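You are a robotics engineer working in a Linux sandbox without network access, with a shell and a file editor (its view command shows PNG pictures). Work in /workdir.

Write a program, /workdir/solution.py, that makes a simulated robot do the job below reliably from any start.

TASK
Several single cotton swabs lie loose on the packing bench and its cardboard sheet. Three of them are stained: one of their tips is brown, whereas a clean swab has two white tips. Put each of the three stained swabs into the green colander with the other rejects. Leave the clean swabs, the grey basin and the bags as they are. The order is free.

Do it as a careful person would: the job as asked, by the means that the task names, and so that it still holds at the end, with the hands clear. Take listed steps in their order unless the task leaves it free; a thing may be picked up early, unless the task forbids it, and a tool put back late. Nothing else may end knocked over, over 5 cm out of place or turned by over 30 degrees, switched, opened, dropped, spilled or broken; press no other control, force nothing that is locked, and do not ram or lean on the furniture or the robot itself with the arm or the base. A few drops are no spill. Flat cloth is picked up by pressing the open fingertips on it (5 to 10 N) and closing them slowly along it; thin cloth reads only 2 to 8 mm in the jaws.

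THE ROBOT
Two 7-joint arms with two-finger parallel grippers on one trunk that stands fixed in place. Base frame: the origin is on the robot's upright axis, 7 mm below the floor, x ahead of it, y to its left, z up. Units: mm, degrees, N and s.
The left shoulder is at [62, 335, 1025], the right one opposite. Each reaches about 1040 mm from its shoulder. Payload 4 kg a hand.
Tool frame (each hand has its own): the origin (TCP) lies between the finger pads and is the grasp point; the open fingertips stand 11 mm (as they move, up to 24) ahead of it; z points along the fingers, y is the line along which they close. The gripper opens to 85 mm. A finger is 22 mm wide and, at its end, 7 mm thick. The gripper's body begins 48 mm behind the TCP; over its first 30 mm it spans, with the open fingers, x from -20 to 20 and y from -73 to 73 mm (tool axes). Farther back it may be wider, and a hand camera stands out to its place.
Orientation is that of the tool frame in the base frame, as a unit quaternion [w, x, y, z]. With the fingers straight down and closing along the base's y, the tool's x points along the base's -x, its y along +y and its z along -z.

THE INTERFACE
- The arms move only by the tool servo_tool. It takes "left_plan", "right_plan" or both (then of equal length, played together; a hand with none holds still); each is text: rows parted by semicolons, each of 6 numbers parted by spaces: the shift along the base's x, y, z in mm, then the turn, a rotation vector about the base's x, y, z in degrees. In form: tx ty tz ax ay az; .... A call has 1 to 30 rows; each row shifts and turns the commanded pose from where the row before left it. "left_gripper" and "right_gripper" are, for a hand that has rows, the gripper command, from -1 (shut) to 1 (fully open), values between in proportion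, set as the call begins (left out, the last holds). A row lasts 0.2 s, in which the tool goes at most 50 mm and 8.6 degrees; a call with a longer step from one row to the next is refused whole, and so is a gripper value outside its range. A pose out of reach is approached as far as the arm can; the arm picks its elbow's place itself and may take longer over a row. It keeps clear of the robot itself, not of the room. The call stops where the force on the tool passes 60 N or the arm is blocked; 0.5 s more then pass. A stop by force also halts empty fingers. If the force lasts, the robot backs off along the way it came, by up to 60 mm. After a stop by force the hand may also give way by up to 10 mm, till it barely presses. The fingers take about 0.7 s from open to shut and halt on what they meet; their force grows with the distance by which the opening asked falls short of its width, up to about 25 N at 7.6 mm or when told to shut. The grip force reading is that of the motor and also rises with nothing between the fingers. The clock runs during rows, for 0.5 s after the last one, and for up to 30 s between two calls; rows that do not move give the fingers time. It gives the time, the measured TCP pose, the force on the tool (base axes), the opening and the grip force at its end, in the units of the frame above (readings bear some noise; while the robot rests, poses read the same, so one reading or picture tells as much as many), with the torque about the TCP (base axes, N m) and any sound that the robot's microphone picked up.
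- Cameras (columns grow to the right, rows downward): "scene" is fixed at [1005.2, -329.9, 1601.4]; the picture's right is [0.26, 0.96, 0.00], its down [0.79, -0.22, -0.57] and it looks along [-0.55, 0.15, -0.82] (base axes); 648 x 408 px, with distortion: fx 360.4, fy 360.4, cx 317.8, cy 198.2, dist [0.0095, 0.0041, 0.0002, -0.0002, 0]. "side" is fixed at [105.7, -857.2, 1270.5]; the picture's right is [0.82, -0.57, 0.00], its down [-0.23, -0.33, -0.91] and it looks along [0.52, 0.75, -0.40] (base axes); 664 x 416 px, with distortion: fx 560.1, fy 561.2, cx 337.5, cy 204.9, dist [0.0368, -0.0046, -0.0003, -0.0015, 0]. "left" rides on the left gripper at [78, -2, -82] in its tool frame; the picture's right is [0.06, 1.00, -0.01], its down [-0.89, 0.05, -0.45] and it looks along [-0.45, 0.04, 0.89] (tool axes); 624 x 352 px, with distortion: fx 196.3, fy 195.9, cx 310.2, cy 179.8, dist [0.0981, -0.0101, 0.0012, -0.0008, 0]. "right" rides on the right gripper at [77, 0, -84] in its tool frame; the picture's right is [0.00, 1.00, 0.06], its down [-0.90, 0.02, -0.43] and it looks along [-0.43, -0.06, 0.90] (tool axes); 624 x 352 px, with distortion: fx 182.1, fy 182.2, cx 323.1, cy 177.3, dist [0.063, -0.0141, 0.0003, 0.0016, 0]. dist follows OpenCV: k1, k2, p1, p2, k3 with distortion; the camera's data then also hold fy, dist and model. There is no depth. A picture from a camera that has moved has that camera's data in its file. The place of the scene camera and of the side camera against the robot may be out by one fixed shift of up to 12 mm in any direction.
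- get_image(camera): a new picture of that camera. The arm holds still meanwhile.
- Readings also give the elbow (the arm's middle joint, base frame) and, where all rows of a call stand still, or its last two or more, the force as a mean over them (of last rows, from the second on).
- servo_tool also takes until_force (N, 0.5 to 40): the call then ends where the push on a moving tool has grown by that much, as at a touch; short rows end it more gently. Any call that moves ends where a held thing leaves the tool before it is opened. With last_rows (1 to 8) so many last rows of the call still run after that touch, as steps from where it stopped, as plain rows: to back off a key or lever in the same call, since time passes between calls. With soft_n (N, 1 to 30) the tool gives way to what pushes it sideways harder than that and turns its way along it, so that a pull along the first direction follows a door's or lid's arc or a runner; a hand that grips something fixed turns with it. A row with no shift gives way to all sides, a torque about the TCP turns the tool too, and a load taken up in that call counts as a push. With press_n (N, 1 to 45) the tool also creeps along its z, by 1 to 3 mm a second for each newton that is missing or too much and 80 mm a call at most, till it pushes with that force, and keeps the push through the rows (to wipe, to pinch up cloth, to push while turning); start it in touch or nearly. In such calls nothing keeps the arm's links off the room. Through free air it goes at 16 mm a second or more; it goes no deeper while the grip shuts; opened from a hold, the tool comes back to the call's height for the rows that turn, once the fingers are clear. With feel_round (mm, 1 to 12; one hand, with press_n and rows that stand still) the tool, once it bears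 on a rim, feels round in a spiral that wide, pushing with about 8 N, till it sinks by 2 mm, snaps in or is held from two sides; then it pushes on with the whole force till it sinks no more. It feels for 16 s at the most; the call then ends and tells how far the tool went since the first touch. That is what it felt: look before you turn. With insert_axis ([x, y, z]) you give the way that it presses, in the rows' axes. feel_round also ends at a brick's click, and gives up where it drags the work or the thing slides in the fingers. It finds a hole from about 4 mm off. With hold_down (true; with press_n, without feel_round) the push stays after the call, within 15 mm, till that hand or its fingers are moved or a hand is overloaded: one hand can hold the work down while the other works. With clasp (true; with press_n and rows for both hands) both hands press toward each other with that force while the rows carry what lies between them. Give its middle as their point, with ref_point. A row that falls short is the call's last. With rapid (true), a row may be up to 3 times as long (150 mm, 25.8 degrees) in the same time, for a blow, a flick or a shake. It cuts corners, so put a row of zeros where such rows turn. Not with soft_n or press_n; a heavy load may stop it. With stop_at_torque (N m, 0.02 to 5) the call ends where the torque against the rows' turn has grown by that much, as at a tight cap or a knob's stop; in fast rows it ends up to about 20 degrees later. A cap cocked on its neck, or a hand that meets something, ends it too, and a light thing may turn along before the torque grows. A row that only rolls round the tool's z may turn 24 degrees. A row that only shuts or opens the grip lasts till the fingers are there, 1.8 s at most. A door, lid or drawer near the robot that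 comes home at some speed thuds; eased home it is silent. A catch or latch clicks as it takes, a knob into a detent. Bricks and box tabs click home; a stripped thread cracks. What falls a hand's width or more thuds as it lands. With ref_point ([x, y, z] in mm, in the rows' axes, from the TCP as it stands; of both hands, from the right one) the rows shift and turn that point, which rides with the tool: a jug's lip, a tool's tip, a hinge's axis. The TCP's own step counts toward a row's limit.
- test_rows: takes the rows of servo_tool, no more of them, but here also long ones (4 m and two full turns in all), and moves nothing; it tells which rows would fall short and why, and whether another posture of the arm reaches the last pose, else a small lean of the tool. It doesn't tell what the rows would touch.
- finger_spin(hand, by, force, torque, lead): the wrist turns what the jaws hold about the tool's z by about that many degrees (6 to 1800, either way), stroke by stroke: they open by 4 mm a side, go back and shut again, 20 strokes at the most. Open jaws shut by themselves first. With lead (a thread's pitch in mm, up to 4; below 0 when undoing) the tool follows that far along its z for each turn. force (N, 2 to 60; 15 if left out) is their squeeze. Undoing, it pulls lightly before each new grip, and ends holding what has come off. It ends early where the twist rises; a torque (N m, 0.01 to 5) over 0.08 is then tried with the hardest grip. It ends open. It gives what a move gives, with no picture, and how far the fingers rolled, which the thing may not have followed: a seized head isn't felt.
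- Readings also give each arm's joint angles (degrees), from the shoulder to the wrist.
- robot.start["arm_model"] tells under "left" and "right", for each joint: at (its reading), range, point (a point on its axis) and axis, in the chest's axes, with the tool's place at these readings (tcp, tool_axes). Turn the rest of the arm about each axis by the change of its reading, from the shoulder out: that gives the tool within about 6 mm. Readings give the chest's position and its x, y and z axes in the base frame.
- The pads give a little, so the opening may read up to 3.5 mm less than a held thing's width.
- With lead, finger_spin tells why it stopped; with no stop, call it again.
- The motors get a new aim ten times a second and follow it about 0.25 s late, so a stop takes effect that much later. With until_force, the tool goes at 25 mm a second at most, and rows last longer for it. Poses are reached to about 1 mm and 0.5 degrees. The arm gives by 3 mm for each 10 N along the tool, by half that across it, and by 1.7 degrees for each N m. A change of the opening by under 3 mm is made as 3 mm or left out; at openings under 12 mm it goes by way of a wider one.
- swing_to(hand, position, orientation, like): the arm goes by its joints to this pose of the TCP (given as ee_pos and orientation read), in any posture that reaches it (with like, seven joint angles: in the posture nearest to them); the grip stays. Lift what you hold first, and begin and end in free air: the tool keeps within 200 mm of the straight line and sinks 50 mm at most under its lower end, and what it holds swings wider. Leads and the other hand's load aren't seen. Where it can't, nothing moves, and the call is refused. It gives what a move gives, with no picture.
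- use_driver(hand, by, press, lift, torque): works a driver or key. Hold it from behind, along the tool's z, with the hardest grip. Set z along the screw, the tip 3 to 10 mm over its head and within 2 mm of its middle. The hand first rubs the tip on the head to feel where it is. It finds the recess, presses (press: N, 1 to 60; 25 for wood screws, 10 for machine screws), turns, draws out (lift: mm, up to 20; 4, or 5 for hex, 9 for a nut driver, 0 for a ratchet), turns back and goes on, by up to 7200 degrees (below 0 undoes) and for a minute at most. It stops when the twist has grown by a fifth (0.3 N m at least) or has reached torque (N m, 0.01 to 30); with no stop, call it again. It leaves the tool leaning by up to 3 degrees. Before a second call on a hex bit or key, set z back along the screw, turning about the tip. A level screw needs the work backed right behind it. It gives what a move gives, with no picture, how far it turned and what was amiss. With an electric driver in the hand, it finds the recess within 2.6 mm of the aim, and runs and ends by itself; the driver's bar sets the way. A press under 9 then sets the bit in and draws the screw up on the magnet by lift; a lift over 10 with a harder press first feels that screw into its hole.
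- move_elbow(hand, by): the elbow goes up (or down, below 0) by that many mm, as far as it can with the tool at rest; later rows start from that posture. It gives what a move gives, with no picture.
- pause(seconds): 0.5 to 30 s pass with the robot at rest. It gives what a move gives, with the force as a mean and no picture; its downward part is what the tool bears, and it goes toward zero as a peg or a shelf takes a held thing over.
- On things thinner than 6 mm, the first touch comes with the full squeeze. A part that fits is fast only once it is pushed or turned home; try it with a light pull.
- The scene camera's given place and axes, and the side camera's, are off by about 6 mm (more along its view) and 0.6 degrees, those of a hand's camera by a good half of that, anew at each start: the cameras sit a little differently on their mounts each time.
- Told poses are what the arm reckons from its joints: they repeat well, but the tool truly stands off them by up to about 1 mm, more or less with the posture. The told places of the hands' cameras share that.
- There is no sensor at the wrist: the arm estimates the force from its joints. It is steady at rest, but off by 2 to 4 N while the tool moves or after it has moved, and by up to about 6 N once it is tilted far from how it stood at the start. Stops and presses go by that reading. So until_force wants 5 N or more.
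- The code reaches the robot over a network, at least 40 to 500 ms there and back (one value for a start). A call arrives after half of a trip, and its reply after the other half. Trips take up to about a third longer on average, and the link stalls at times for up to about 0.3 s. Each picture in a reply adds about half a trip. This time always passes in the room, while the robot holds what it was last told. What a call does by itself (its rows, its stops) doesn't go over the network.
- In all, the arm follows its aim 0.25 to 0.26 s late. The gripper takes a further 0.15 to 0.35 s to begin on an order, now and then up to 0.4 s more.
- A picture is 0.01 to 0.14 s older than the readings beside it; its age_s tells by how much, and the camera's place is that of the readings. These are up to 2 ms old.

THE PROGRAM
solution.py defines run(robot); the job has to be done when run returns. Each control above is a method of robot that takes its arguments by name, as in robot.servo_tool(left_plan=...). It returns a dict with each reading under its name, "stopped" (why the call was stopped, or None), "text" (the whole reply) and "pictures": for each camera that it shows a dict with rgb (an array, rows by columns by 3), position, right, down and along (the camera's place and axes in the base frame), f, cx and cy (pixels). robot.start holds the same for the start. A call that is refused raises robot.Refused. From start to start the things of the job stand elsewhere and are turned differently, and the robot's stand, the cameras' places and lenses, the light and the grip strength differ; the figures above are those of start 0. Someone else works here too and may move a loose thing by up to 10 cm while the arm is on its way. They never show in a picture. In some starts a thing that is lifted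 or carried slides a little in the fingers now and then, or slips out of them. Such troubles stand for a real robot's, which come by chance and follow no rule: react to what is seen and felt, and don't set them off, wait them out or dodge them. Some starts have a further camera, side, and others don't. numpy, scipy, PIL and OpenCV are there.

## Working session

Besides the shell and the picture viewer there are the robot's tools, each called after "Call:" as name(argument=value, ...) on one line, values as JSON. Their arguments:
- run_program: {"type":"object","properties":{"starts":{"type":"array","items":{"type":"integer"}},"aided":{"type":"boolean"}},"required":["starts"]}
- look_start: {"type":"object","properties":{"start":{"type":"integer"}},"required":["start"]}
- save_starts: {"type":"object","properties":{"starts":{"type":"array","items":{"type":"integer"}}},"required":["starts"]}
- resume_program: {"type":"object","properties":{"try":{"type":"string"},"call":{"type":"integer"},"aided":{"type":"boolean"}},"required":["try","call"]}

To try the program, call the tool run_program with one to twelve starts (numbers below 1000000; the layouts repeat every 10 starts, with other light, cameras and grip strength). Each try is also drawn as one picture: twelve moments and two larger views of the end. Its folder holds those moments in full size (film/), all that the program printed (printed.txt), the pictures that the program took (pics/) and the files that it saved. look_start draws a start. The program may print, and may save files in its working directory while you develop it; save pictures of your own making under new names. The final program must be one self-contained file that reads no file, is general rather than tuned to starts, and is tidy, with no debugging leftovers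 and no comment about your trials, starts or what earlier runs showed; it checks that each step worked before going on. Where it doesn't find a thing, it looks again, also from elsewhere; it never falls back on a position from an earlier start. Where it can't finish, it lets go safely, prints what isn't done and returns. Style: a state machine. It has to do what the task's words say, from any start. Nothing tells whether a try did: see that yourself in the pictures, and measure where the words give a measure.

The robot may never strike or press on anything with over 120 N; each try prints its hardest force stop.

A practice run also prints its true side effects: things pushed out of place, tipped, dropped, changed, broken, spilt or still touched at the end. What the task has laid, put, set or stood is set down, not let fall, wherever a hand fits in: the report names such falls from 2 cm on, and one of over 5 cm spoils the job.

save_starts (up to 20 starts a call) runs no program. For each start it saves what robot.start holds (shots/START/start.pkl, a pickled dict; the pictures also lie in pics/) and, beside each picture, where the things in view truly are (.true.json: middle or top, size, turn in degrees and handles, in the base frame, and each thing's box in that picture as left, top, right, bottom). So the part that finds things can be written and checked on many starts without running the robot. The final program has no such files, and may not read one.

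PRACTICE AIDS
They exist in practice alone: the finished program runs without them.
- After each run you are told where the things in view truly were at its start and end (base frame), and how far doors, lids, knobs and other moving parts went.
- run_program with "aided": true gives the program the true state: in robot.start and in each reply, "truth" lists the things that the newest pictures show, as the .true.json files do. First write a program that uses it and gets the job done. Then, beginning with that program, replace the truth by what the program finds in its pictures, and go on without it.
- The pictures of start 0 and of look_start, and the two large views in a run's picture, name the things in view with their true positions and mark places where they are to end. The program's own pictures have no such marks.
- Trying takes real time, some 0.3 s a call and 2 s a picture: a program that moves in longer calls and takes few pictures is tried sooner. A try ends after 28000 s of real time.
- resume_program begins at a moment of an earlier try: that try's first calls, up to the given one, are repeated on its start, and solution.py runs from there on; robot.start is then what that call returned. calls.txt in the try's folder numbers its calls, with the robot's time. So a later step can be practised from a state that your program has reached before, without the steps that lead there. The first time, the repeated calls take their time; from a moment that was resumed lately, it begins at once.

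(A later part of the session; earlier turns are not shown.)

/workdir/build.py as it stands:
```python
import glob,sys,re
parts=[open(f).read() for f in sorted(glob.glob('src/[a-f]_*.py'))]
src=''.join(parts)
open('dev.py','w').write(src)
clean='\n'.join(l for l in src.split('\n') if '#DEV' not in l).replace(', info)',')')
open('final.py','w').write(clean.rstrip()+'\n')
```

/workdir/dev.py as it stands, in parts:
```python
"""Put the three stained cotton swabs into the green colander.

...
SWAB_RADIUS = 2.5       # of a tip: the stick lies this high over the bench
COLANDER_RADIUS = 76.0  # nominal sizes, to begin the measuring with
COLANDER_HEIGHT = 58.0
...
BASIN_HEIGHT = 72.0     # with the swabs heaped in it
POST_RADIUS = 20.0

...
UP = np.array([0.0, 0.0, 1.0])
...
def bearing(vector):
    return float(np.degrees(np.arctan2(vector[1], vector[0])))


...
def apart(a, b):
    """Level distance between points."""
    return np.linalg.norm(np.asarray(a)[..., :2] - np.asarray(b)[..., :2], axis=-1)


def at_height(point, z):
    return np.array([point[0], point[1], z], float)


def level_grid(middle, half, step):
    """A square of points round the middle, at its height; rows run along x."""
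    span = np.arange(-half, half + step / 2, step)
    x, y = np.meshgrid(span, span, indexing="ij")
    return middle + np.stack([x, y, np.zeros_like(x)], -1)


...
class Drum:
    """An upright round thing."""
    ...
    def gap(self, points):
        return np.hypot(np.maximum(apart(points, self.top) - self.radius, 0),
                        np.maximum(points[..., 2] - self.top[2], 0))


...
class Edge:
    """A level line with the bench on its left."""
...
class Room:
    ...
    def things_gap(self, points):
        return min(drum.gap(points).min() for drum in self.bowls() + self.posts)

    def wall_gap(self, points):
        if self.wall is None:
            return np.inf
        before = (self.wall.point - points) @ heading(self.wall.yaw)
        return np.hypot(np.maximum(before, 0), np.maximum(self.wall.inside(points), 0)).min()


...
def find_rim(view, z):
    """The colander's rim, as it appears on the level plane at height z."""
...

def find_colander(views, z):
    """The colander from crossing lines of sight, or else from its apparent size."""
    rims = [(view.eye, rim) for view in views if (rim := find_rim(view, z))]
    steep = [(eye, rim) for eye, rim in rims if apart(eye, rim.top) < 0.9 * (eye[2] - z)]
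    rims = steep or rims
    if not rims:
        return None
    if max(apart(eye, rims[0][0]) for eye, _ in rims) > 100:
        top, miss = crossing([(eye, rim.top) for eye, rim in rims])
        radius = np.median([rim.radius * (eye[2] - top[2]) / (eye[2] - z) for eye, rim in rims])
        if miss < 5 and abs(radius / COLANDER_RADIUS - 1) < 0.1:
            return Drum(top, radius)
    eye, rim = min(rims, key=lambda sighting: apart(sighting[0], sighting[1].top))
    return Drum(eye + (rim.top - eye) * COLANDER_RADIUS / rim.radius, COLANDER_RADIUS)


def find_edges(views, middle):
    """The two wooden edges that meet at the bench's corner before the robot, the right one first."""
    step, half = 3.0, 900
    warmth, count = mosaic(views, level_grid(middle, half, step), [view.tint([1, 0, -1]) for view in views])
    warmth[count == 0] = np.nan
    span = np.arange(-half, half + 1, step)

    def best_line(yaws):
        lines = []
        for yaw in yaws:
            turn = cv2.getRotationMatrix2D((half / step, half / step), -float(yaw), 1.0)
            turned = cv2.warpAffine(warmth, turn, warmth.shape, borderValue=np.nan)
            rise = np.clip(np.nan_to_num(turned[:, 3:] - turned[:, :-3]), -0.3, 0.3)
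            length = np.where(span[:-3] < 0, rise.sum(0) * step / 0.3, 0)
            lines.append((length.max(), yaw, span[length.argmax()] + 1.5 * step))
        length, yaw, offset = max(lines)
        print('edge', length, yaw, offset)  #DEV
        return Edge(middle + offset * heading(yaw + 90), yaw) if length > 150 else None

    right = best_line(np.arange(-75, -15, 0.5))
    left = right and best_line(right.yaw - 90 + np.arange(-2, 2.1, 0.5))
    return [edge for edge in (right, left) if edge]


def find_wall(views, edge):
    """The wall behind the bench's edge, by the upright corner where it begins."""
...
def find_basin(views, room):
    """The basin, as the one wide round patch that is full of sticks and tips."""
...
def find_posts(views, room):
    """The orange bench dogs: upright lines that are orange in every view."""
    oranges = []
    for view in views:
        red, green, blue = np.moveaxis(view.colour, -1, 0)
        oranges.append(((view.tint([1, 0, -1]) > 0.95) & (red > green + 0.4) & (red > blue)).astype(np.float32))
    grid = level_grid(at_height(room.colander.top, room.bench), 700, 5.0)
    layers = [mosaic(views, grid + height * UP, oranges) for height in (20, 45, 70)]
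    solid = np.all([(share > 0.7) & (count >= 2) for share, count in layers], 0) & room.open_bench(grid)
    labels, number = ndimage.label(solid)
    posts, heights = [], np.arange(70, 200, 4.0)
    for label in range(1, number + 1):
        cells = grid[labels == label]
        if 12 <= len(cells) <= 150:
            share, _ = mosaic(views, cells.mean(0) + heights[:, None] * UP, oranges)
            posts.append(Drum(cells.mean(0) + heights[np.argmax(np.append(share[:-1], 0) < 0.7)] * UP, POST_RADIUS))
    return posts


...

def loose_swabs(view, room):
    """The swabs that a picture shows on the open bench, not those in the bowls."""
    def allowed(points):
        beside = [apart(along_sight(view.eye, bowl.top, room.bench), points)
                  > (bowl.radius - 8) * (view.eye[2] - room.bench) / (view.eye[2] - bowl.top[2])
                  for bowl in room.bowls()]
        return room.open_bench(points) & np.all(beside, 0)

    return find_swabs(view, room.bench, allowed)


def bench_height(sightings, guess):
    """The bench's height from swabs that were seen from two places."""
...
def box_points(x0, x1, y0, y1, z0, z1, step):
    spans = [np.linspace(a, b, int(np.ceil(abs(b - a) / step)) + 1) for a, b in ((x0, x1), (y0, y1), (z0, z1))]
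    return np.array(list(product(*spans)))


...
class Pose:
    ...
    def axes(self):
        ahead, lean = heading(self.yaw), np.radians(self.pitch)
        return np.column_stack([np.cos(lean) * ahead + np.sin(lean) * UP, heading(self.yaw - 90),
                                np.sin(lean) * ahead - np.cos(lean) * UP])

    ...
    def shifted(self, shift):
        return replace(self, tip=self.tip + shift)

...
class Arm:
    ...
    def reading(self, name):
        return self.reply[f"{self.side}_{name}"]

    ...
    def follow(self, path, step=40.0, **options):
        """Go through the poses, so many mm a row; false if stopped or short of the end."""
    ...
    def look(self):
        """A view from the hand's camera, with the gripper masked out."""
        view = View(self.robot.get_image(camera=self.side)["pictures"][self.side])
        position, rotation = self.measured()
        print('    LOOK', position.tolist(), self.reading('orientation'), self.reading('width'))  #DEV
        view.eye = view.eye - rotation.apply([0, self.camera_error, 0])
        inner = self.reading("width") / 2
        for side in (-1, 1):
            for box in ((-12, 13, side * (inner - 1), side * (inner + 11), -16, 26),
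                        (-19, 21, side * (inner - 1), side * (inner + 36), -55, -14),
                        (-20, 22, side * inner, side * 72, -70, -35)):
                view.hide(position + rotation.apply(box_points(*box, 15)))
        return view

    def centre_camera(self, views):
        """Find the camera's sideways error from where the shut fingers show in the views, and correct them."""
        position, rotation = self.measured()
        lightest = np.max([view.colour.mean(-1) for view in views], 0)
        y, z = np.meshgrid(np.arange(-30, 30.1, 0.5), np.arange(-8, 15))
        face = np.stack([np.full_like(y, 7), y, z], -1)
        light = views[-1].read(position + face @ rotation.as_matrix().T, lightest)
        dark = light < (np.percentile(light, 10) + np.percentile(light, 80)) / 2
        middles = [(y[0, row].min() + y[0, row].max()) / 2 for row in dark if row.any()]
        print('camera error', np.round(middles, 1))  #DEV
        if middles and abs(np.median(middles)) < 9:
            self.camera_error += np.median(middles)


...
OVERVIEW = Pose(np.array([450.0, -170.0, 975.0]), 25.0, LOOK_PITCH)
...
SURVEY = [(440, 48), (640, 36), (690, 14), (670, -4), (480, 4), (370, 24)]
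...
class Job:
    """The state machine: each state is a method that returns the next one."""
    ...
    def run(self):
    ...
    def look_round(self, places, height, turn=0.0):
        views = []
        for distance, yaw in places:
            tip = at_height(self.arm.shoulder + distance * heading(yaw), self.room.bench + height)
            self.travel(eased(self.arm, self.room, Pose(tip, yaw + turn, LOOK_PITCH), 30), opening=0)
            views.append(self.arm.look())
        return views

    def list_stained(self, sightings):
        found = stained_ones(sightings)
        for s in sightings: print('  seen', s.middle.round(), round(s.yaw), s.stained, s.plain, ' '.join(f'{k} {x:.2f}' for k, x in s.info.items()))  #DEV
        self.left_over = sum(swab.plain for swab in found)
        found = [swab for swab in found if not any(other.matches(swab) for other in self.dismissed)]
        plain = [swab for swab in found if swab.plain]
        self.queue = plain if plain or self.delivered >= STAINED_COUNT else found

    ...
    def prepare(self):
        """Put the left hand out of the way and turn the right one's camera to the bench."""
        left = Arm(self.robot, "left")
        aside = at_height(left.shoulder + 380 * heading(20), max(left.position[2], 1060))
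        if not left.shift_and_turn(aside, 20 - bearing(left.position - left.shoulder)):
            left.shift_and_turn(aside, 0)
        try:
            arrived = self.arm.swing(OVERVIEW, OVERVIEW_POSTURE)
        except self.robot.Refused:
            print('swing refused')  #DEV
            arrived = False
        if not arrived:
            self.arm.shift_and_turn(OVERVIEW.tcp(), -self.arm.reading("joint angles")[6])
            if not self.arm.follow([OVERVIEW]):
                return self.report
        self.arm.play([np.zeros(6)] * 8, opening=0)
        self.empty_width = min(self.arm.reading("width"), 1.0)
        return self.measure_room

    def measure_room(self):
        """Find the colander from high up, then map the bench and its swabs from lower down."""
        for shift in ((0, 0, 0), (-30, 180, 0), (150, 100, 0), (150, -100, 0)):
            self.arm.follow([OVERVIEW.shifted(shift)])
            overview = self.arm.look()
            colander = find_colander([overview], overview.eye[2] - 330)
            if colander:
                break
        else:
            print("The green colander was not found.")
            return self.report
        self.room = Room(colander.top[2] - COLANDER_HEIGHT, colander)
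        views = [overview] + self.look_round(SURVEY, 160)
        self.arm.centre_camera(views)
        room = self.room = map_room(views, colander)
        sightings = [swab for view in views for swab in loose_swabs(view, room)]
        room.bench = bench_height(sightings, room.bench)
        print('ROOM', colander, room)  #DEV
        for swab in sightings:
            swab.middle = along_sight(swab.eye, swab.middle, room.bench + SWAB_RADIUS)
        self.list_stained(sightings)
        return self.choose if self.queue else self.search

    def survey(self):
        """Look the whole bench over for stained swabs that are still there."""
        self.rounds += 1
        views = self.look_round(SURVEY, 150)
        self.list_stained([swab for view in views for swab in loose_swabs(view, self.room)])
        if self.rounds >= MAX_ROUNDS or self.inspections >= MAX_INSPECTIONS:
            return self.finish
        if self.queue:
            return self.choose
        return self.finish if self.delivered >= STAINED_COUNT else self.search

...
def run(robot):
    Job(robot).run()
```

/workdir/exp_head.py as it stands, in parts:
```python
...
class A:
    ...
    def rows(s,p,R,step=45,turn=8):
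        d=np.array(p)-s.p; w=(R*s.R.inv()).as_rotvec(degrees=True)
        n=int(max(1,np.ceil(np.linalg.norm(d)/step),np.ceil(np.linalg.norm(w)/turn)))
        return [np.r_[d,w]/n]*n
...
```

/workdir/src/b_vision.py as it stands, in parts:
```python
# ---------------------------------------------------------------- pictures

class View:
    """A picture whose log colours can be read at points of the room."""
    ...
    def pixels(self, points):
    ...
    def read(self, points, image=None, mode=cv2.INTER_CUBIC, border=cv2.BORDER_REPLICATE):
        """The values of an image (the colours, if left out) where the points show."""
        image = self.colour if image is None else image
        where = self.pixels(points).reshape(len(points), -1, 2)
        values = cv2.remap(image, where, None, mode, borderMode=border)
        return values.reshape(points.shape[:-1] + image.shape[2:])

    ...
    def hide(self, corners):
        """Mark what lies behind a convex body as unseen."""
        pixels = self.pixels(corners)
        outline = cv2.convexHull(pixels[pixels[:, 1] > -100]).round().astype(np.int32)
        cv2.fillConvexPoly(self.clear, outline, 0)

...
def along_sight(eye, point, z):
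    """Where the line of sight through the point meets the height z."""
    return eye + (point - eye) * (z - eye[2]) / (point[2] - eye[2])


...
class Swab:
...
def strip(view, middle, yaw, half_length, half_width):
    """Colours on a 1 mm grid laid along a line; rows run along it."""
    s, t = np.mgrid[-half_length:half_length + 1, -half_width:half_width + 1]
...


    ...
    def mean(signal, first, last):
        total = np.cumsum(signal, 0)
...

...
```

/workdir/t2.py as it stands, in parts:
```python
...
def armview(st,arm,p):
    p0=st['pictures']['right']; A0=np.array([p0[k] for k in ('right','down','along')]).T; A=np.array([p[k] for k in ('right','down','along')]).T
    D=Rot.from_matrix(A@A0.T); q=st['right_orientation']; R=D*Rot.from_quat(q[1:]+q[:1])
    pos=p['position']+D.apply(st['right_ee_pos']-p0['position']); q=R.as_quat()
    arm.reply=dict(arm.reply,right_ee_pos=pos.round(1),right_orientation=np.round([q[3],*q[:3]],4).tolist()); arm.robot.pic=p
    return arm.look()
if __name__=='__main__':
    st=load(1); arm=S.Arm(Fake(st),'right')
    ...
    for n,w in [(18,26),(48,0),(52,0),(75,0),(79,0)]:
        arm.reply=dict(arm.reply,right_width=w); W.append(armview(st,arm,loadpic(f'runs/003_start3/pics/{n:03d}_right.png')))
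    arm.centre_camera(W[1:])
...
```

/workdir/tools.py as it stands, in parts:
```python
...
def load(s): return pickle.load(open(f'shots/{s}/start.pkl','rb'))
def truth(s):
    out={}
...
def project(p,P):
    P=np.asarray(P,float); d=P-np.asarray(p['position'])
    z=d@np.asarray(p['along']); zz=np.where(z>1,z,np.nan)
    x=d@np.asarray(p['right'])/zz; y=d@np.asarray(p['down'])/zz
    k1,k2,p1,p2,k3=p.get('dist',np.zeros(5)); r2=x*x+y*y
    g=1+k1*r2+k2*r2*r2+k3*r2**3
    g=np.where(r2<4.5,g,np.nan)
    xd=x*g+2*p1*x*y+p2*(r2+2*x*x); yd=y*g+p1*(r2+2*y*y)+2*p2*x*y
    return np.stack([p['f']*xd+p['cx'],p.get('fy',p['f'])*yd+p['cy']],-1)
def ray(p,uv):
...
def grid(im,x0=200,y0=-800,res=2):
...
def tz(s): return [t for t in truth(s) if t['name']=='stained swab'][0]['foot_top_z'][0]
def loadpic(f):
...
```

View /workdir/m.png

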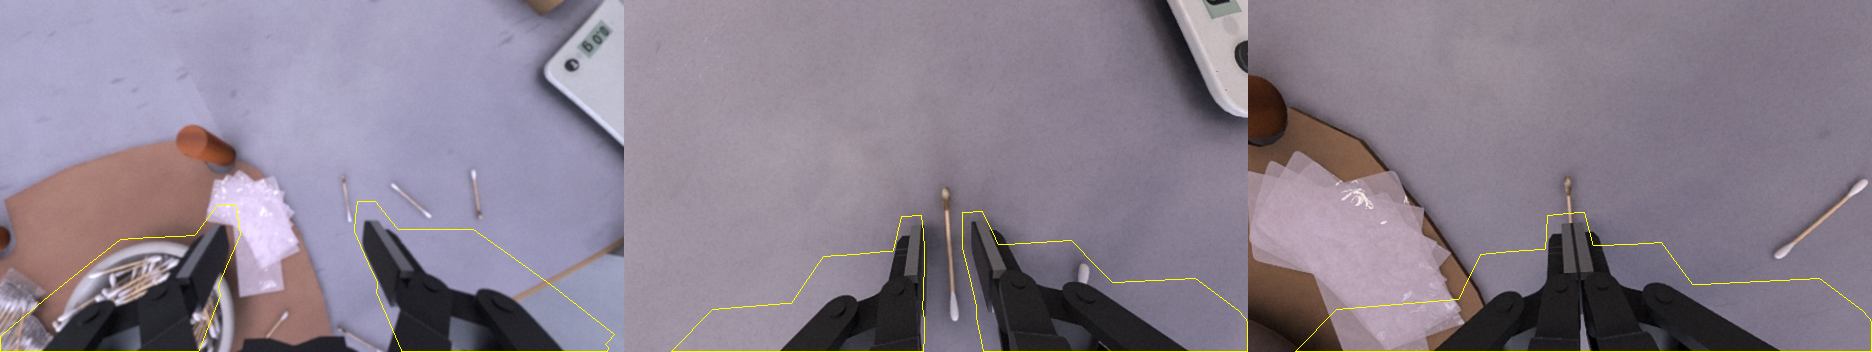

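```bash
cd /workdir && python3 - <<'E'
def sub(f,a,b,new):
    s=open(f).read(); i=s.index(a); j=s.index(b,i); open(f,'w').write(s[:i]+new+s[j:])
def rep(f,a,new):
    s=open(f).read(); assert a in s,(f,a); open(f,'w').write(s.replace(a,new))
open('ed.py','w').write('''def sub(f,a,b,new):
    s=open(f).read(); i=s.index(a); j=s.index(b,i); open(f,'w').write(s[:i]+new+s[j:])
def rep(f,a,new):
    s=open(f).read(); assert a in s,(f,a); open(f,'w').write(s.replace(a,new))
A,B,C,D,E,F=['src/'+n+'.py' for n in 'a_head b_vision c_room d_arm e_plan f_job'.split()]
''')
from ed import *
rep(A,"POST_RADIUS = 20.0","POST_RADIUS = 24.0      # the bench dogs, with a margin\nPOST_HEIGHT = 102.0")
rep(A,"# nominal sizes, to begin the measuring with","# nominal; both are scaled to what the pictures show")
sub(C,"def find_colander","def find_edges",'''def rough_bench_height(view):
    """The bench's height from how large the colander looks in a view from high up."""
    rim = find_rim(view, view.eye[2] - 330)
    return rim and view.eye[2] - 330 * COLANDER_RADIUS / rim.radius - COLANDER_HEIGHT


def find_colander(views, bench):
    """The colander, from the view that looks most steeply into it."""
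    rims = [(view.eye, rim) for view in views if (rim := find_rim(view, bench + COLANDER_HEIGHT))]
    if not rims:
        return None
    eye, rim = min(rims, key=lambda sighting: apart(sighting[0], sighting[1].top))
    return Drum(along_sight(eye, rim.top, bench + COLANDER_HEIGHT * rim.radius / COLANDER_RADIUS), rim.radius)


''')
sub(C,"    posts, heights = []","def loose_swabs",'''    patches = [grid[labels == label] for label in range(1, number + 1)]
    return [Drum(cells.mean(0) + POST_HEIGHT * UP, POST_RADIUS) for cells in patches if 8 <= len(cells) <= 150]


def map_room(views, bench):
    """The bench at this height with the things on it, or None without the colander."""
    colander = find_colander(views, bench)
    if colander is None:
        return None
    room = Room(bench, colander)
    room.edges = find_edges(views, at_height(colander.top, bench))
    room.wall = find_wall(views, room.edges[0]) if room.edges else None
    room.basin = find_basin(views, room)
    room.posts = find_posts(views, room)
    return room


''')
rep(C,"(20, 45, 70)","(15, 35, 55)")
sub(D,"        view.eye = view.eye - rotation","    def centre_camera",'''        view.eye = view.eye - self.camera_error * view.axes[0]
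        inner = self.reading("width") / 2 - 1
        finger = [(13, inner, 26), (13, inner + 11, 26), (13, inner, -16), (13, inner + 15, -16)]
        links = [(16, inner, -12), (16, inner + 16, -12), (20, inner + 38, -28), (20, 72, -66), (20, inner, -66)]
        for part, side in product((finger, links), (-1, 1)):
            view.hide(position + rotation.apply([(face * x, side * y, z) for x, y, z in part for face in (-1, 1)]))
        return view

''')
rep(D,"""            self.camera_error += np.median(middles)
""","""            self.camera_error = np.median(middles)
            for view in views:
                view.eye = view.eye - self.camera_error * view.axes[0]
""")
rep(B,"""        pixels = self.pixels(corners)
        outline = cv2.convexHull(pixels[pixels[:, 1] > -100]).round().astype(np.int32)
""","""        pixels = self.pixels(np.vstack([np.linspace(a, b, 8) for a, b in combinations(corners, 2)]))
        outline = cv2.convexHull(pixels[pixels[:, 1] > -100]).round().astype(np.int32)
""")
sub(F,"    def measure_room","    def survey",'''    def find_bench(self):
        """Find the colander from high up, and by it about how high the bench is."""
        for shift in ((0, 0, 0), (-30, 180, 0), (150, 100, 0), (150, -100, 0)):
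            self.arm.follow([OVERVIEW.shifted(shift)])
            view = self.arm.look()
            bench = rough_bench_height(view)
            colander = bench and find_colander([view], bench)
            if colander:
                self.room = Room(bench, colander)
                return self.measure_room
        print("The green colander was not found.")
        return self.report

    def measure_room(self):
        """Map the bench, its things and its swabs."""
        views = self.look_round(SURVEY, 160)
        self.arm.centre_camera(views)
        rough = map_room(views, self.room.bench) or self.room
        sightings = [swab for view in views for swab in loose_swabs(view, rough)]
        self.room = map_room(views, bench_height(sightings, rough.bench)) or rough
        print('ROOM', rough.bench, self.room)  #DEV
        for swab in sightings:
            swab.middle = along_sight(swab.eye, swab.middle, self.room.bench + SWAB_RADIUS)
        self.list_stained(sightings)
        return self.choose if self.queue else self.search

''')
rep(F,"""min(self.arm.reading("width"), 1.0)
        return self.measure_room""","""min(self.arm.reading("width"), 1.0)
        return self.find_bench""")
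rep(F,"    Job(robot).run()","    np.set_printoptions(precision=1, suppress=True, legacy='1.25', linewidth=200)  #DEV\n    Job(robot).run()")
E
cat > mock.py <<'E'
"""Crude kinematic stand-in for the robot, to test the program's logic only."""
from tools import *
import sys, io, contextlib, dev as S
from scipy.spatial.transform import Rotation as Rot
H=S.heading
src=loadpic('runs/004_start1/pics/008_right.png')
def crop(c,z): return S.View(src).read(S.level_grid(np.array([*c,z]),110,1.0),src['rgb'])
COL=crop((368.3,22.4),771); BAS=crop((541,-23),775)
class Refused(Exception): pass
class Mock:
    Refused=Refused
    def __init__(s,seed,trouble=''):
        r=s.r=np.random.default_rng(seed); k=[0,1,2,3,4,6,7,8,9][seed%9]; st=s.start=load(k+10*(seed%4)); s.trouble=trouble
        c=[t for t in truth(k) if t['name']=='colander'][0]; s.z=tz(k); s.o=np.array([*c['centre'][:2],s.z]); s.a=c['yaw']; s.u=H(s.a); s.v=H(s.a+90)
        s.col=s.o.copy(); P=s.P
        s.sw=[[P(455,128),s.a+70,1],[P(r.uniform(365,420),r.uniform(-60,-20)),s.a+r.uniform(100,130),1],[P(270,0),s.a+20,0],[P(10,130),s.a+95,0]]
        for st_ in (1,0):
            while 1:
                p=P(r.uniform(470,690),r.uniform(-65,140))
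                if min(S.apart(p,w[0]) for w in s.sw)>65: break
            s.sw.append([p,r.uniform(0,360),st_])
        s.pos={h:np.array(st[h+'_ee_pos']) for h in('left','right')}; s.R={h:Rot.from_quat([0,1,0,0]) for h in s.pos}; s.w=85.; s.held=None; s.t=0; s.bad=[]; s.done=0; s.calls=0
        p=st['pictures']['right']; Ri=s.R['right'].inv(); s.cam=dict(p); s.c0=Ri.apply(p['position']-s.pos['right']); s.ax=Ri.apply([p[k] for k in('right','down','along')]); s.err=r.normal(0,2,3)
        s.rays=Ri.apply(ray(p,np.mgrid[:624,:352].T.reshape(-1,2))); s.gap=[999,999]
    def P(s,u,v): return s.o+u*s.u+v*s.v
    def reply(s,stop=None):
        d=dict(s.start,stopped=stop,time=round(s.t,1),pictures={}); s.calls+=1
        for h in s.pos: q=s.R[h].as_quat(); d[h+'_ee_pos']=s.pos[h].round(1).tolist(); d[h+'_orientation']=[q[3],*q[:3]]
        d['right_width']=s.w; return d
    def swing_to(s,hand,position,orientation,like): s.pos[hand]=np.array(position); s.R[hand]=Rot.from_quat(orientation[1:]+orientation[:1]); return s.reply()
    def tip(s): return s.pos['right']+s.R['right'].apply([-9,0,24])
    def drop(s):
        w=s.held; s.held=None; w[0]=S.at_height(s.tip(),s.z); w[1]=S.bearing(s.R['right'].apply([0,1,0]))+90
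        if S.apart(w[0],s.col)<35:
            s.sw=[x for x in s.sw if x is not w]; s.done+=w[2]
            if not w[2]: s.bad.append('clean')
            if not 50<s.tip()[2]-s.z<66: s.bad.append(f'height {s.tip()[2]-s.z:.0f}')
    def servo_tool(s,left_plan=None,right_plan=None,right_gripper=None,until_force=None):
        h='left' if left_plan else 'right'; rows=np.array([[float(x) for x in r.split()] for r in (left_plan or right_plan).split(';')]); s.t+=.8
        assert len(rows)<=30 and np.linalg.norm(rows[:,:3],axis=1).max()<=50 and np.linalg.norm(rows[:,3:],axis=1).max()<=8.6
        if right_gripper is not None:
            assert -1<=right_gripper<=1; w=(right_gripper+1)*42.5
            if w>3 and s.held: s.drop()
            if w<1 and not s.held and s.tip()[2]<s.z+3:
                for x in s.sw:
                    d=x[0]-s.tip()
                    if abs(d@H(x[1]+90))<s.w/2-1 and abs(d@H(x[1]))<30: s.held=x
            s.w=2. if s.held else w
        for r in rows:
            s.pos[h]=s.pos[h]+r[:3]; s.R[h]=Rot.from_rotvec(r[3:],degrees=True)*s.R[h]; s.t+=.2
            if h=='left': continue
            B=s.pos[h]+s.R[h].apply(S.HAND_POINTS); d=np.linalg.norm(s.pos[h]-s.R[h].apply([0,0,310])-[62,-335,1025])
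            if not 245<d<735: s.bad.append(f'reach {d:.0f}')
            rm=S.Room(s.z,S.Drum(s.P(150,105)+[0,0,68],103),None,S.Edge(s.P(735,-115),s.a),[S.Drum(s.P(*q)+[0,0,95],18) for q in((313,270),(-33,313))])
            s.gap=np.minimum(s.gap,[rm.things_gap(B),rm.wall_gap(B)])
            if 'm' in s.trouble:
                for x in s.sw:
                    if x[2] and not s.held and np.linalg.norm(s.tip()-x[0])<s.r.uniform(0,160) and 'm' in s.trouble:
                        p=x[0]+s.r.uniform(10,100)*H(s.r.uniform(0,360))
                        if (p-s.o)@s.v>-70 and (p-s.o)@s.u<740: x[0]=p; x[1]+=s.r.uniform(-30,30); s.trouble=s.trouble.replace('m','',1); print('MOVED',p)
            if 'c' in s.trouble and s.held and S.apart(s.tip(),s.col)<s.r.uniform(0,200): s.col=s.P(-60,s.r.uniform(-30,70)); s.trouble=s.trouble.replace('c',''); print('MOVED COL')
            if 's' in s.trouble and s.held and s.r.random()<.03: s.drop(); s.w=0; s.trouble=s.trouble.replace('s','',1); print('SLIP'); return s.reply('the held thing left the tool')
            if B[:,2].min()<s.z and r[2]<0:
                if until_force: s.pos[h][2]+=s.z-B[:,2].min(); return s.reply('the force on the tool changed')
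                if B[:,2].min()<s.z-3: s.bad.append('ram')
        return s.reply()
    def get_image(s,camera):
        R=s.R['right']; p=dict(s.cam,position=s.pos['right']+R.apply(s.c0+s.err)); p['right'],p['down'],p['along']=R.apply(s.ax)
        D=R.apply(s.rays).reshape(352,624,3); e=p['position']; hit=lambda z:e+D*((z-e[2])/np.minimum(D[...,2:],-1e-3))
        Q=hit(s.z)-s.o; U=Q@s.u; V=Q@s.v; im=np.zeros((352,624,3))+[110,108,118]+s.r.normal(0,14,(352,624,1))
        eu,ev=(e-s.o)@s.u,(e-s.o)@s.v; du,dv=D@s.u,D@s.v
        t=(735-eu)/du; im[(t>0)&(abs(ev+t*dv+265)<150)]=[120,122,138]; t=(-115-ev)/dv; im[(t>0)&(eu+t*du>735)]=[95,92,102]
        im[(V>-115)&(U>-150)]=[150,120,100]; im[(V>-108)&(U>-143)]=[150,142,160]; im[(V>-104)&(U>-140)&(U<335+.15*(V+100))&(V<360)]=[145,105,80]
        im=im.clip(0,255).astype(np.uint8)
        def body(pts,c):
            q=project(p,pts); q=q[np.isfinite(q).all(1)]
            if len(q)>2: cv2.fillConvexPoly(big,cv2.convexHull((q*4+1.5).round().astype(np.int32)),c)
        big=cv2.resize(im,None,fx=4,fy=4,interpolation=0)
        for x in s.sw:
            if x is s.held: continue
            for a,b,w,c in((-25,25,1,(205,168,140)),(24,37,2.2,(215,208,222)),(-37,-24,2.2,(140,112,88) if x[2] else (215,208,222))):
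                body([x[0]+[0,0,2.5]+i*H(x[1])+j*H(x[1]+90) for i in(a,b) for j in(-w,w)],c)
        for q in((313,270),(-33,313)): body([s.P(*q)+18*H(a)+[0,0,z] for a in range(0,360,20) for z in(0,95)],(150,70,30))
        im=cv2.resize(big,(624,352),interpolation=cv2.INTER_AREA)
        for tex,c,z,r in((COL,s.col,58,76),(BAS,s.P(150,105),62,102)):
            Q=(hit(s.z+z)-c)[...,:2]; m=np.linalg.norm(Q,axis=-1)<r; i=(Q[m]+110).round().astype(int); im[m]=tex[i[:,0],i[:,1]]
        big=cv2.resize(im,None,fx=4,fy=4,interpolation=0)
        for k in(-1,1):
            for b in((-11,11,k*s.w/2,k*(s.w/2+8),-16,24),(-15,15,k*s.w/2,k*(s.w/2+14),-60,-16)): body(s.pos['right']+R.apply(S.box_points(*b,10)),(30,30,32))
        im=cv2.GaussianBlur(cv2.resize(big,(624,352),interpolation=cv2.INTER_AREA),(0,0),.7)
        p['rgb']=(im+s.r.normal(0,2,im.shape)).clip(0,255).astype(np.uint8); p['position']=s.pos['right']+R.apply(s.c0); s.last=p
        return dict(s.reply(),pictures={'right':p})
def one(a):
    seed,tr=a; m=Mock(seed,tr); out=io.StringIO()
    with contextlib.redirect_stdout(out): S.run(m)
    o=out.getvalue(); open(f'/tmp/mock{seed}.txt','w').write(o)
    return (seed,tr,'done',m.done,sorted(set(m.bad))[:4],'gap',m.gap.round(),'t',round(m.t),m.calls,o.strip().split('\n')[-1][:8],[l.split('choice=')[-1][:19] for l in o.split('\n') if 'grasp' in l])
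if __name__=='__main__':
    import multiprocessing as mp; cv2.setNumThreads(1)
    for r in mp.Pool(2).imap(one,[(k,sys.argv[3]) for k in range(int(sys.argv[1]),int(sys.argv[2]))]): print(*r,flush=True)
E
python3 build.py && export OMP_NUM_THREADS=1 OPENBLAS_NUM_THREADS=1 && time python3 mock.py 0 8 '' ; grep -v -E 'seen|LOOK' /tmp/mock0.txt | cut -c1-250 | head -50
```

```text
0  done 3 ['reach 230', 'reach 231', 'reach 233', 'reach 237'] gap [ 30. 150.] t 131 81 Done: th ['(0, 22, 0)) 31.7481', '(0, 22, 0)) inf', '(45, 47, 0)) inf', '(45, 47, 0)) inf']
1  done 3 [] gap [36. 60.] t 119 74 Done: th ['(0, 22, 0)) 17.8127', '(0, 22, 0)) inf', '(0, 22, 0)) inf']
2  done 3 [] gap [36. 67.] t 116 73 Done: th ['(0, 22, 0)) 9.77255', '(0, 22, 0)) 21.8648', '(0, 22, 0)) inf']
3  done 3 [] gap [35. 88.] t 116 73 Done: th ['(0, 22, -7)) 6.8287', '(0, 22, 0)) inf', '(0, 22, 0)) 34.4041']
4  done 3 [] gap [ 36. 139.] t 117 73 Done: th ['(0, 22, 0)) 41.0139', '(0, 22, 0)) inf', '(0, 22, 0)) inf']
5  done 3 [] gap [ 34. 140.] t 115 73 Done: th ['(0, 22, 0)) 37.2587', '(0, 22, 0)) inf', '(0, 22, 0)) 31.6365']
6  done 2 [] gap [36. 79.] t 257 187 Not done ['(0, 2, 13)) 17.0376', '(0, 22, 0)) inf']
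7  done 3 [] gap [ 35. 121.] t 114 73 Done: th ['(0, 17, 0)) 21.3698', '(0, 22, 0)) inf', '(0, 22, 0)) inf']
STATE prepare
    2.8 left True [ 419.4  464.9 1082.4] [0. 0. 0.] 85.1 [0.0, 0.0, 0.0] [26, 39, -14, 46, 9, 97, 143]  
    2.8 right True [ 447.7 -171.1 1001.4] [ 0. -0.  0.] 85.0 [0.0, 0.0, 0.0] [30, 28, 65, 93, -26, 76, -141]  
    5.2 right True [ 447.7 -171.1 1001.4] [ 0. -0.  0.] 0.0 [0.0, 0.0, 0.0] [30, 28, 65, 93, -26, 76, -141]  
STATE find_bench
    6.2 right True [ 447.7 -171.1 1001.4] [ 0. -0.  0.] 0.0 [0.0, 0.0, 0.0] [30, 28, 65, 93, -26, 76, -141]  
STATE measure_room
    9.0 right True [355.5  -9.5 905.7] [ 0.  0. -0.] 0.0 [0.0, 0.0, 0.0] [30, 28, 65, 93, -26, 76, -141]  
    11.8 right True [578.5  40.1 905.7] [ 0.  0. -0.] 0.0 [0.0, 0.0, 0.0] [30, 28, 65, 93, -26, 76, -141]  
    14.8 right True [ 729.8 -168.3  905.7] [ 0. -0. -0.] 0.0 [0.0, 0.0, 0.0] [30, 28, 65, 93, -26, 76, -141]  
    17.6 right True [ 728.6 -381.1  905.7] [ 0.  0. -0.] 0.0 [0.0, 0.0, 0.0] [30, 28, 65, 93, -26, 76, -141]  
    20.2 right True [ 539.  -301.3  905.7] [-0.1 -0.  -0. ] 0.0 [0.0, 0.0, 0.0] [30, 28, 65, 93, -26, 76, -141]  
    22.8 right True [ 398.4 -185.1  905.7] [-0.  0. -0.] 0.0 [0.0, 0.0, 0.0] [30, 28, 65, 93, -26, 76, -141]  
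camera error [5.5 5.  5.2 5.  5.  5.  5.  5.  5.  5.  5.  5.  5.  5.  5.  5.  5.  5.  5.  5.  5.  5.  5. ]
edge 978.7986 -47.0 -118.5
edge 454.95502 -136.5 -157.5
wall 0.22080723272965236 729.0
basin 0.83079463
edge 976.27966 -47.0 -115.5
edge 599.606 -137.0 -151.5
wall 0.20446473110795899 726.0
basin 0.8305188
ROOM 719.3130845844157 Room(bench=726.9417076817183, colander=Drum(top=array([407.2, -33.3, 783.8]), radius=74.48), basin=Drum(top=array([587.2, -69.3, 798.9]), radius=105.0), wall=Edge(point=array([ 817.9, -643.1,  726.9]), yaw=-47.0), posts=[Drum(t
STATE choose
STATE inspect
    26.4 right True [ 610.3 -404.5  813.3] [ 0.  0. -0.] 20.0 [0.0, 0.0, 0.0] [30, 28, 65, 93, -26, 76, -141]  
  near [ 643.5 -359.   729.4] 54 True True wood 0.26 shine 0.31 over 0.00 tan 0.27 c0 0.02 c1 0.02 dB 0.85 dR 0.28 yel 0.45 rg 0.17 out 0.54
  near [ 591.2 -230.8  729.4] 153 False False wood 0.22 shine 0.37 over 0.00 tan 0.44 c0 0.02 c1 0.02 dB -0.00 dR -0.14 yel -0.01 rg -0.00 out -0.94
  grasp Grasp(pose=Pose(tip=array([ 643.5, -359. ,  726.9]), yaw=53.99999999999999, pitch=22), opening=20.0, choice=(0, 22, 0)) 31.748133963787346
STATE straddle
    27.6 right True [ 642.7 -360.1  793.3] [-0.  0. -0.] 20.0 [0.0, 0.0, 0.0] [30, 28, 65, 93, -26, 76, -141]  
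    28.8 right True [ 642.7 -360.1  767.3] [-0.  0. -0.] 20.0 [0.0, 0.0, 0.0] [30, 28, 65, 93, -26, 76, -141]  
    31.0 right False [ 642.7 -360.1  753.4] [-0.   0.  14.1] 20.0 [0.0, 0.0, 0.0] [30, 28, 65, 93, -26, 76, -141] the force on the tool changed 
  between (array([0., 0., 0.]), True, {'wood': 0.2592656, 'shine': 0.30960977, 'over': 0.0, 'tan': 0.2680802345275879, 'c0': 0.025519371, 'c1': 0.29981947, 'dB': 0.8798423, 'dR': 0.28149176, 'yel': 0.4698648452758789, 'rg': 0.17729520797729492, 'out'
STATE pinch
    32.8 right True [ 642.7 -360.1  751.9] [0. 0. 0.] 2.0 [0.0, 0.0, 0.0] [30, 28, 65, 93, -26, 76, -141]  
    34.2 right True [ 642.7 -360.1  783.4] [0. 0. 0.] 2.0 [0.0, 0.0, 0.0] [30, 28, 65, 93, -26, 76, -141]  
STATE carry
    39.0 right True [406.2 -34.3 835.2] [-0. -0. -0.] 2.0 [0.0, 0.0, 0.0] [30, 28, 65, 93, -26, 76, -141]  
STATE aim
  rim Drum(top=array([407. , -32.8, 783.8]), radius=74.48) 0.60078484
STATE lay
    42.6 right True [406.2 -34.3 808.2] [-0. -0. -0.] 2.0 [0.0, 0.0, 0.0] [30, 28, 65, 93, -26, 76, -141]  
  rim Drum(top=array([406.6, -33.2, 783.8]), radius=75.24000000000001) 0.57883906
    44.4 right True [406.2 -34.3 808.2] [-0. -0. -0.] 13.999999999999998 [0.0, 0.0, 0.0] [30, 28, 65, 93, -26, 76, -141]  
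    46.2 right True [406.2 -34.3 863.4] [-0. -0. -0.] 13.999999999999998 [0.0, 0.0, 0.0] [30, 28, 65, 93, -26, 76, -141]  
STATE choose
STATE inspect
    50.6 right True [ 758.3 -300.5  813.3] [-0. -0. -0.] 20.0 [0.0, 0.0, 0.0] [30, 28, 65, 93, -26, 76, -141]  
  near [ 901.5 -377.3  729.4] -66 False False wood 0.25 shine 0.31 over 0.00 tan 0.27 c0 0.02 c1 0.02 dB 0.01 dR -0.12 yel -0.00 rg -0.00 out -0.31
real	1m55.869s
user	3m2.320s
sys	0m1.620s
```

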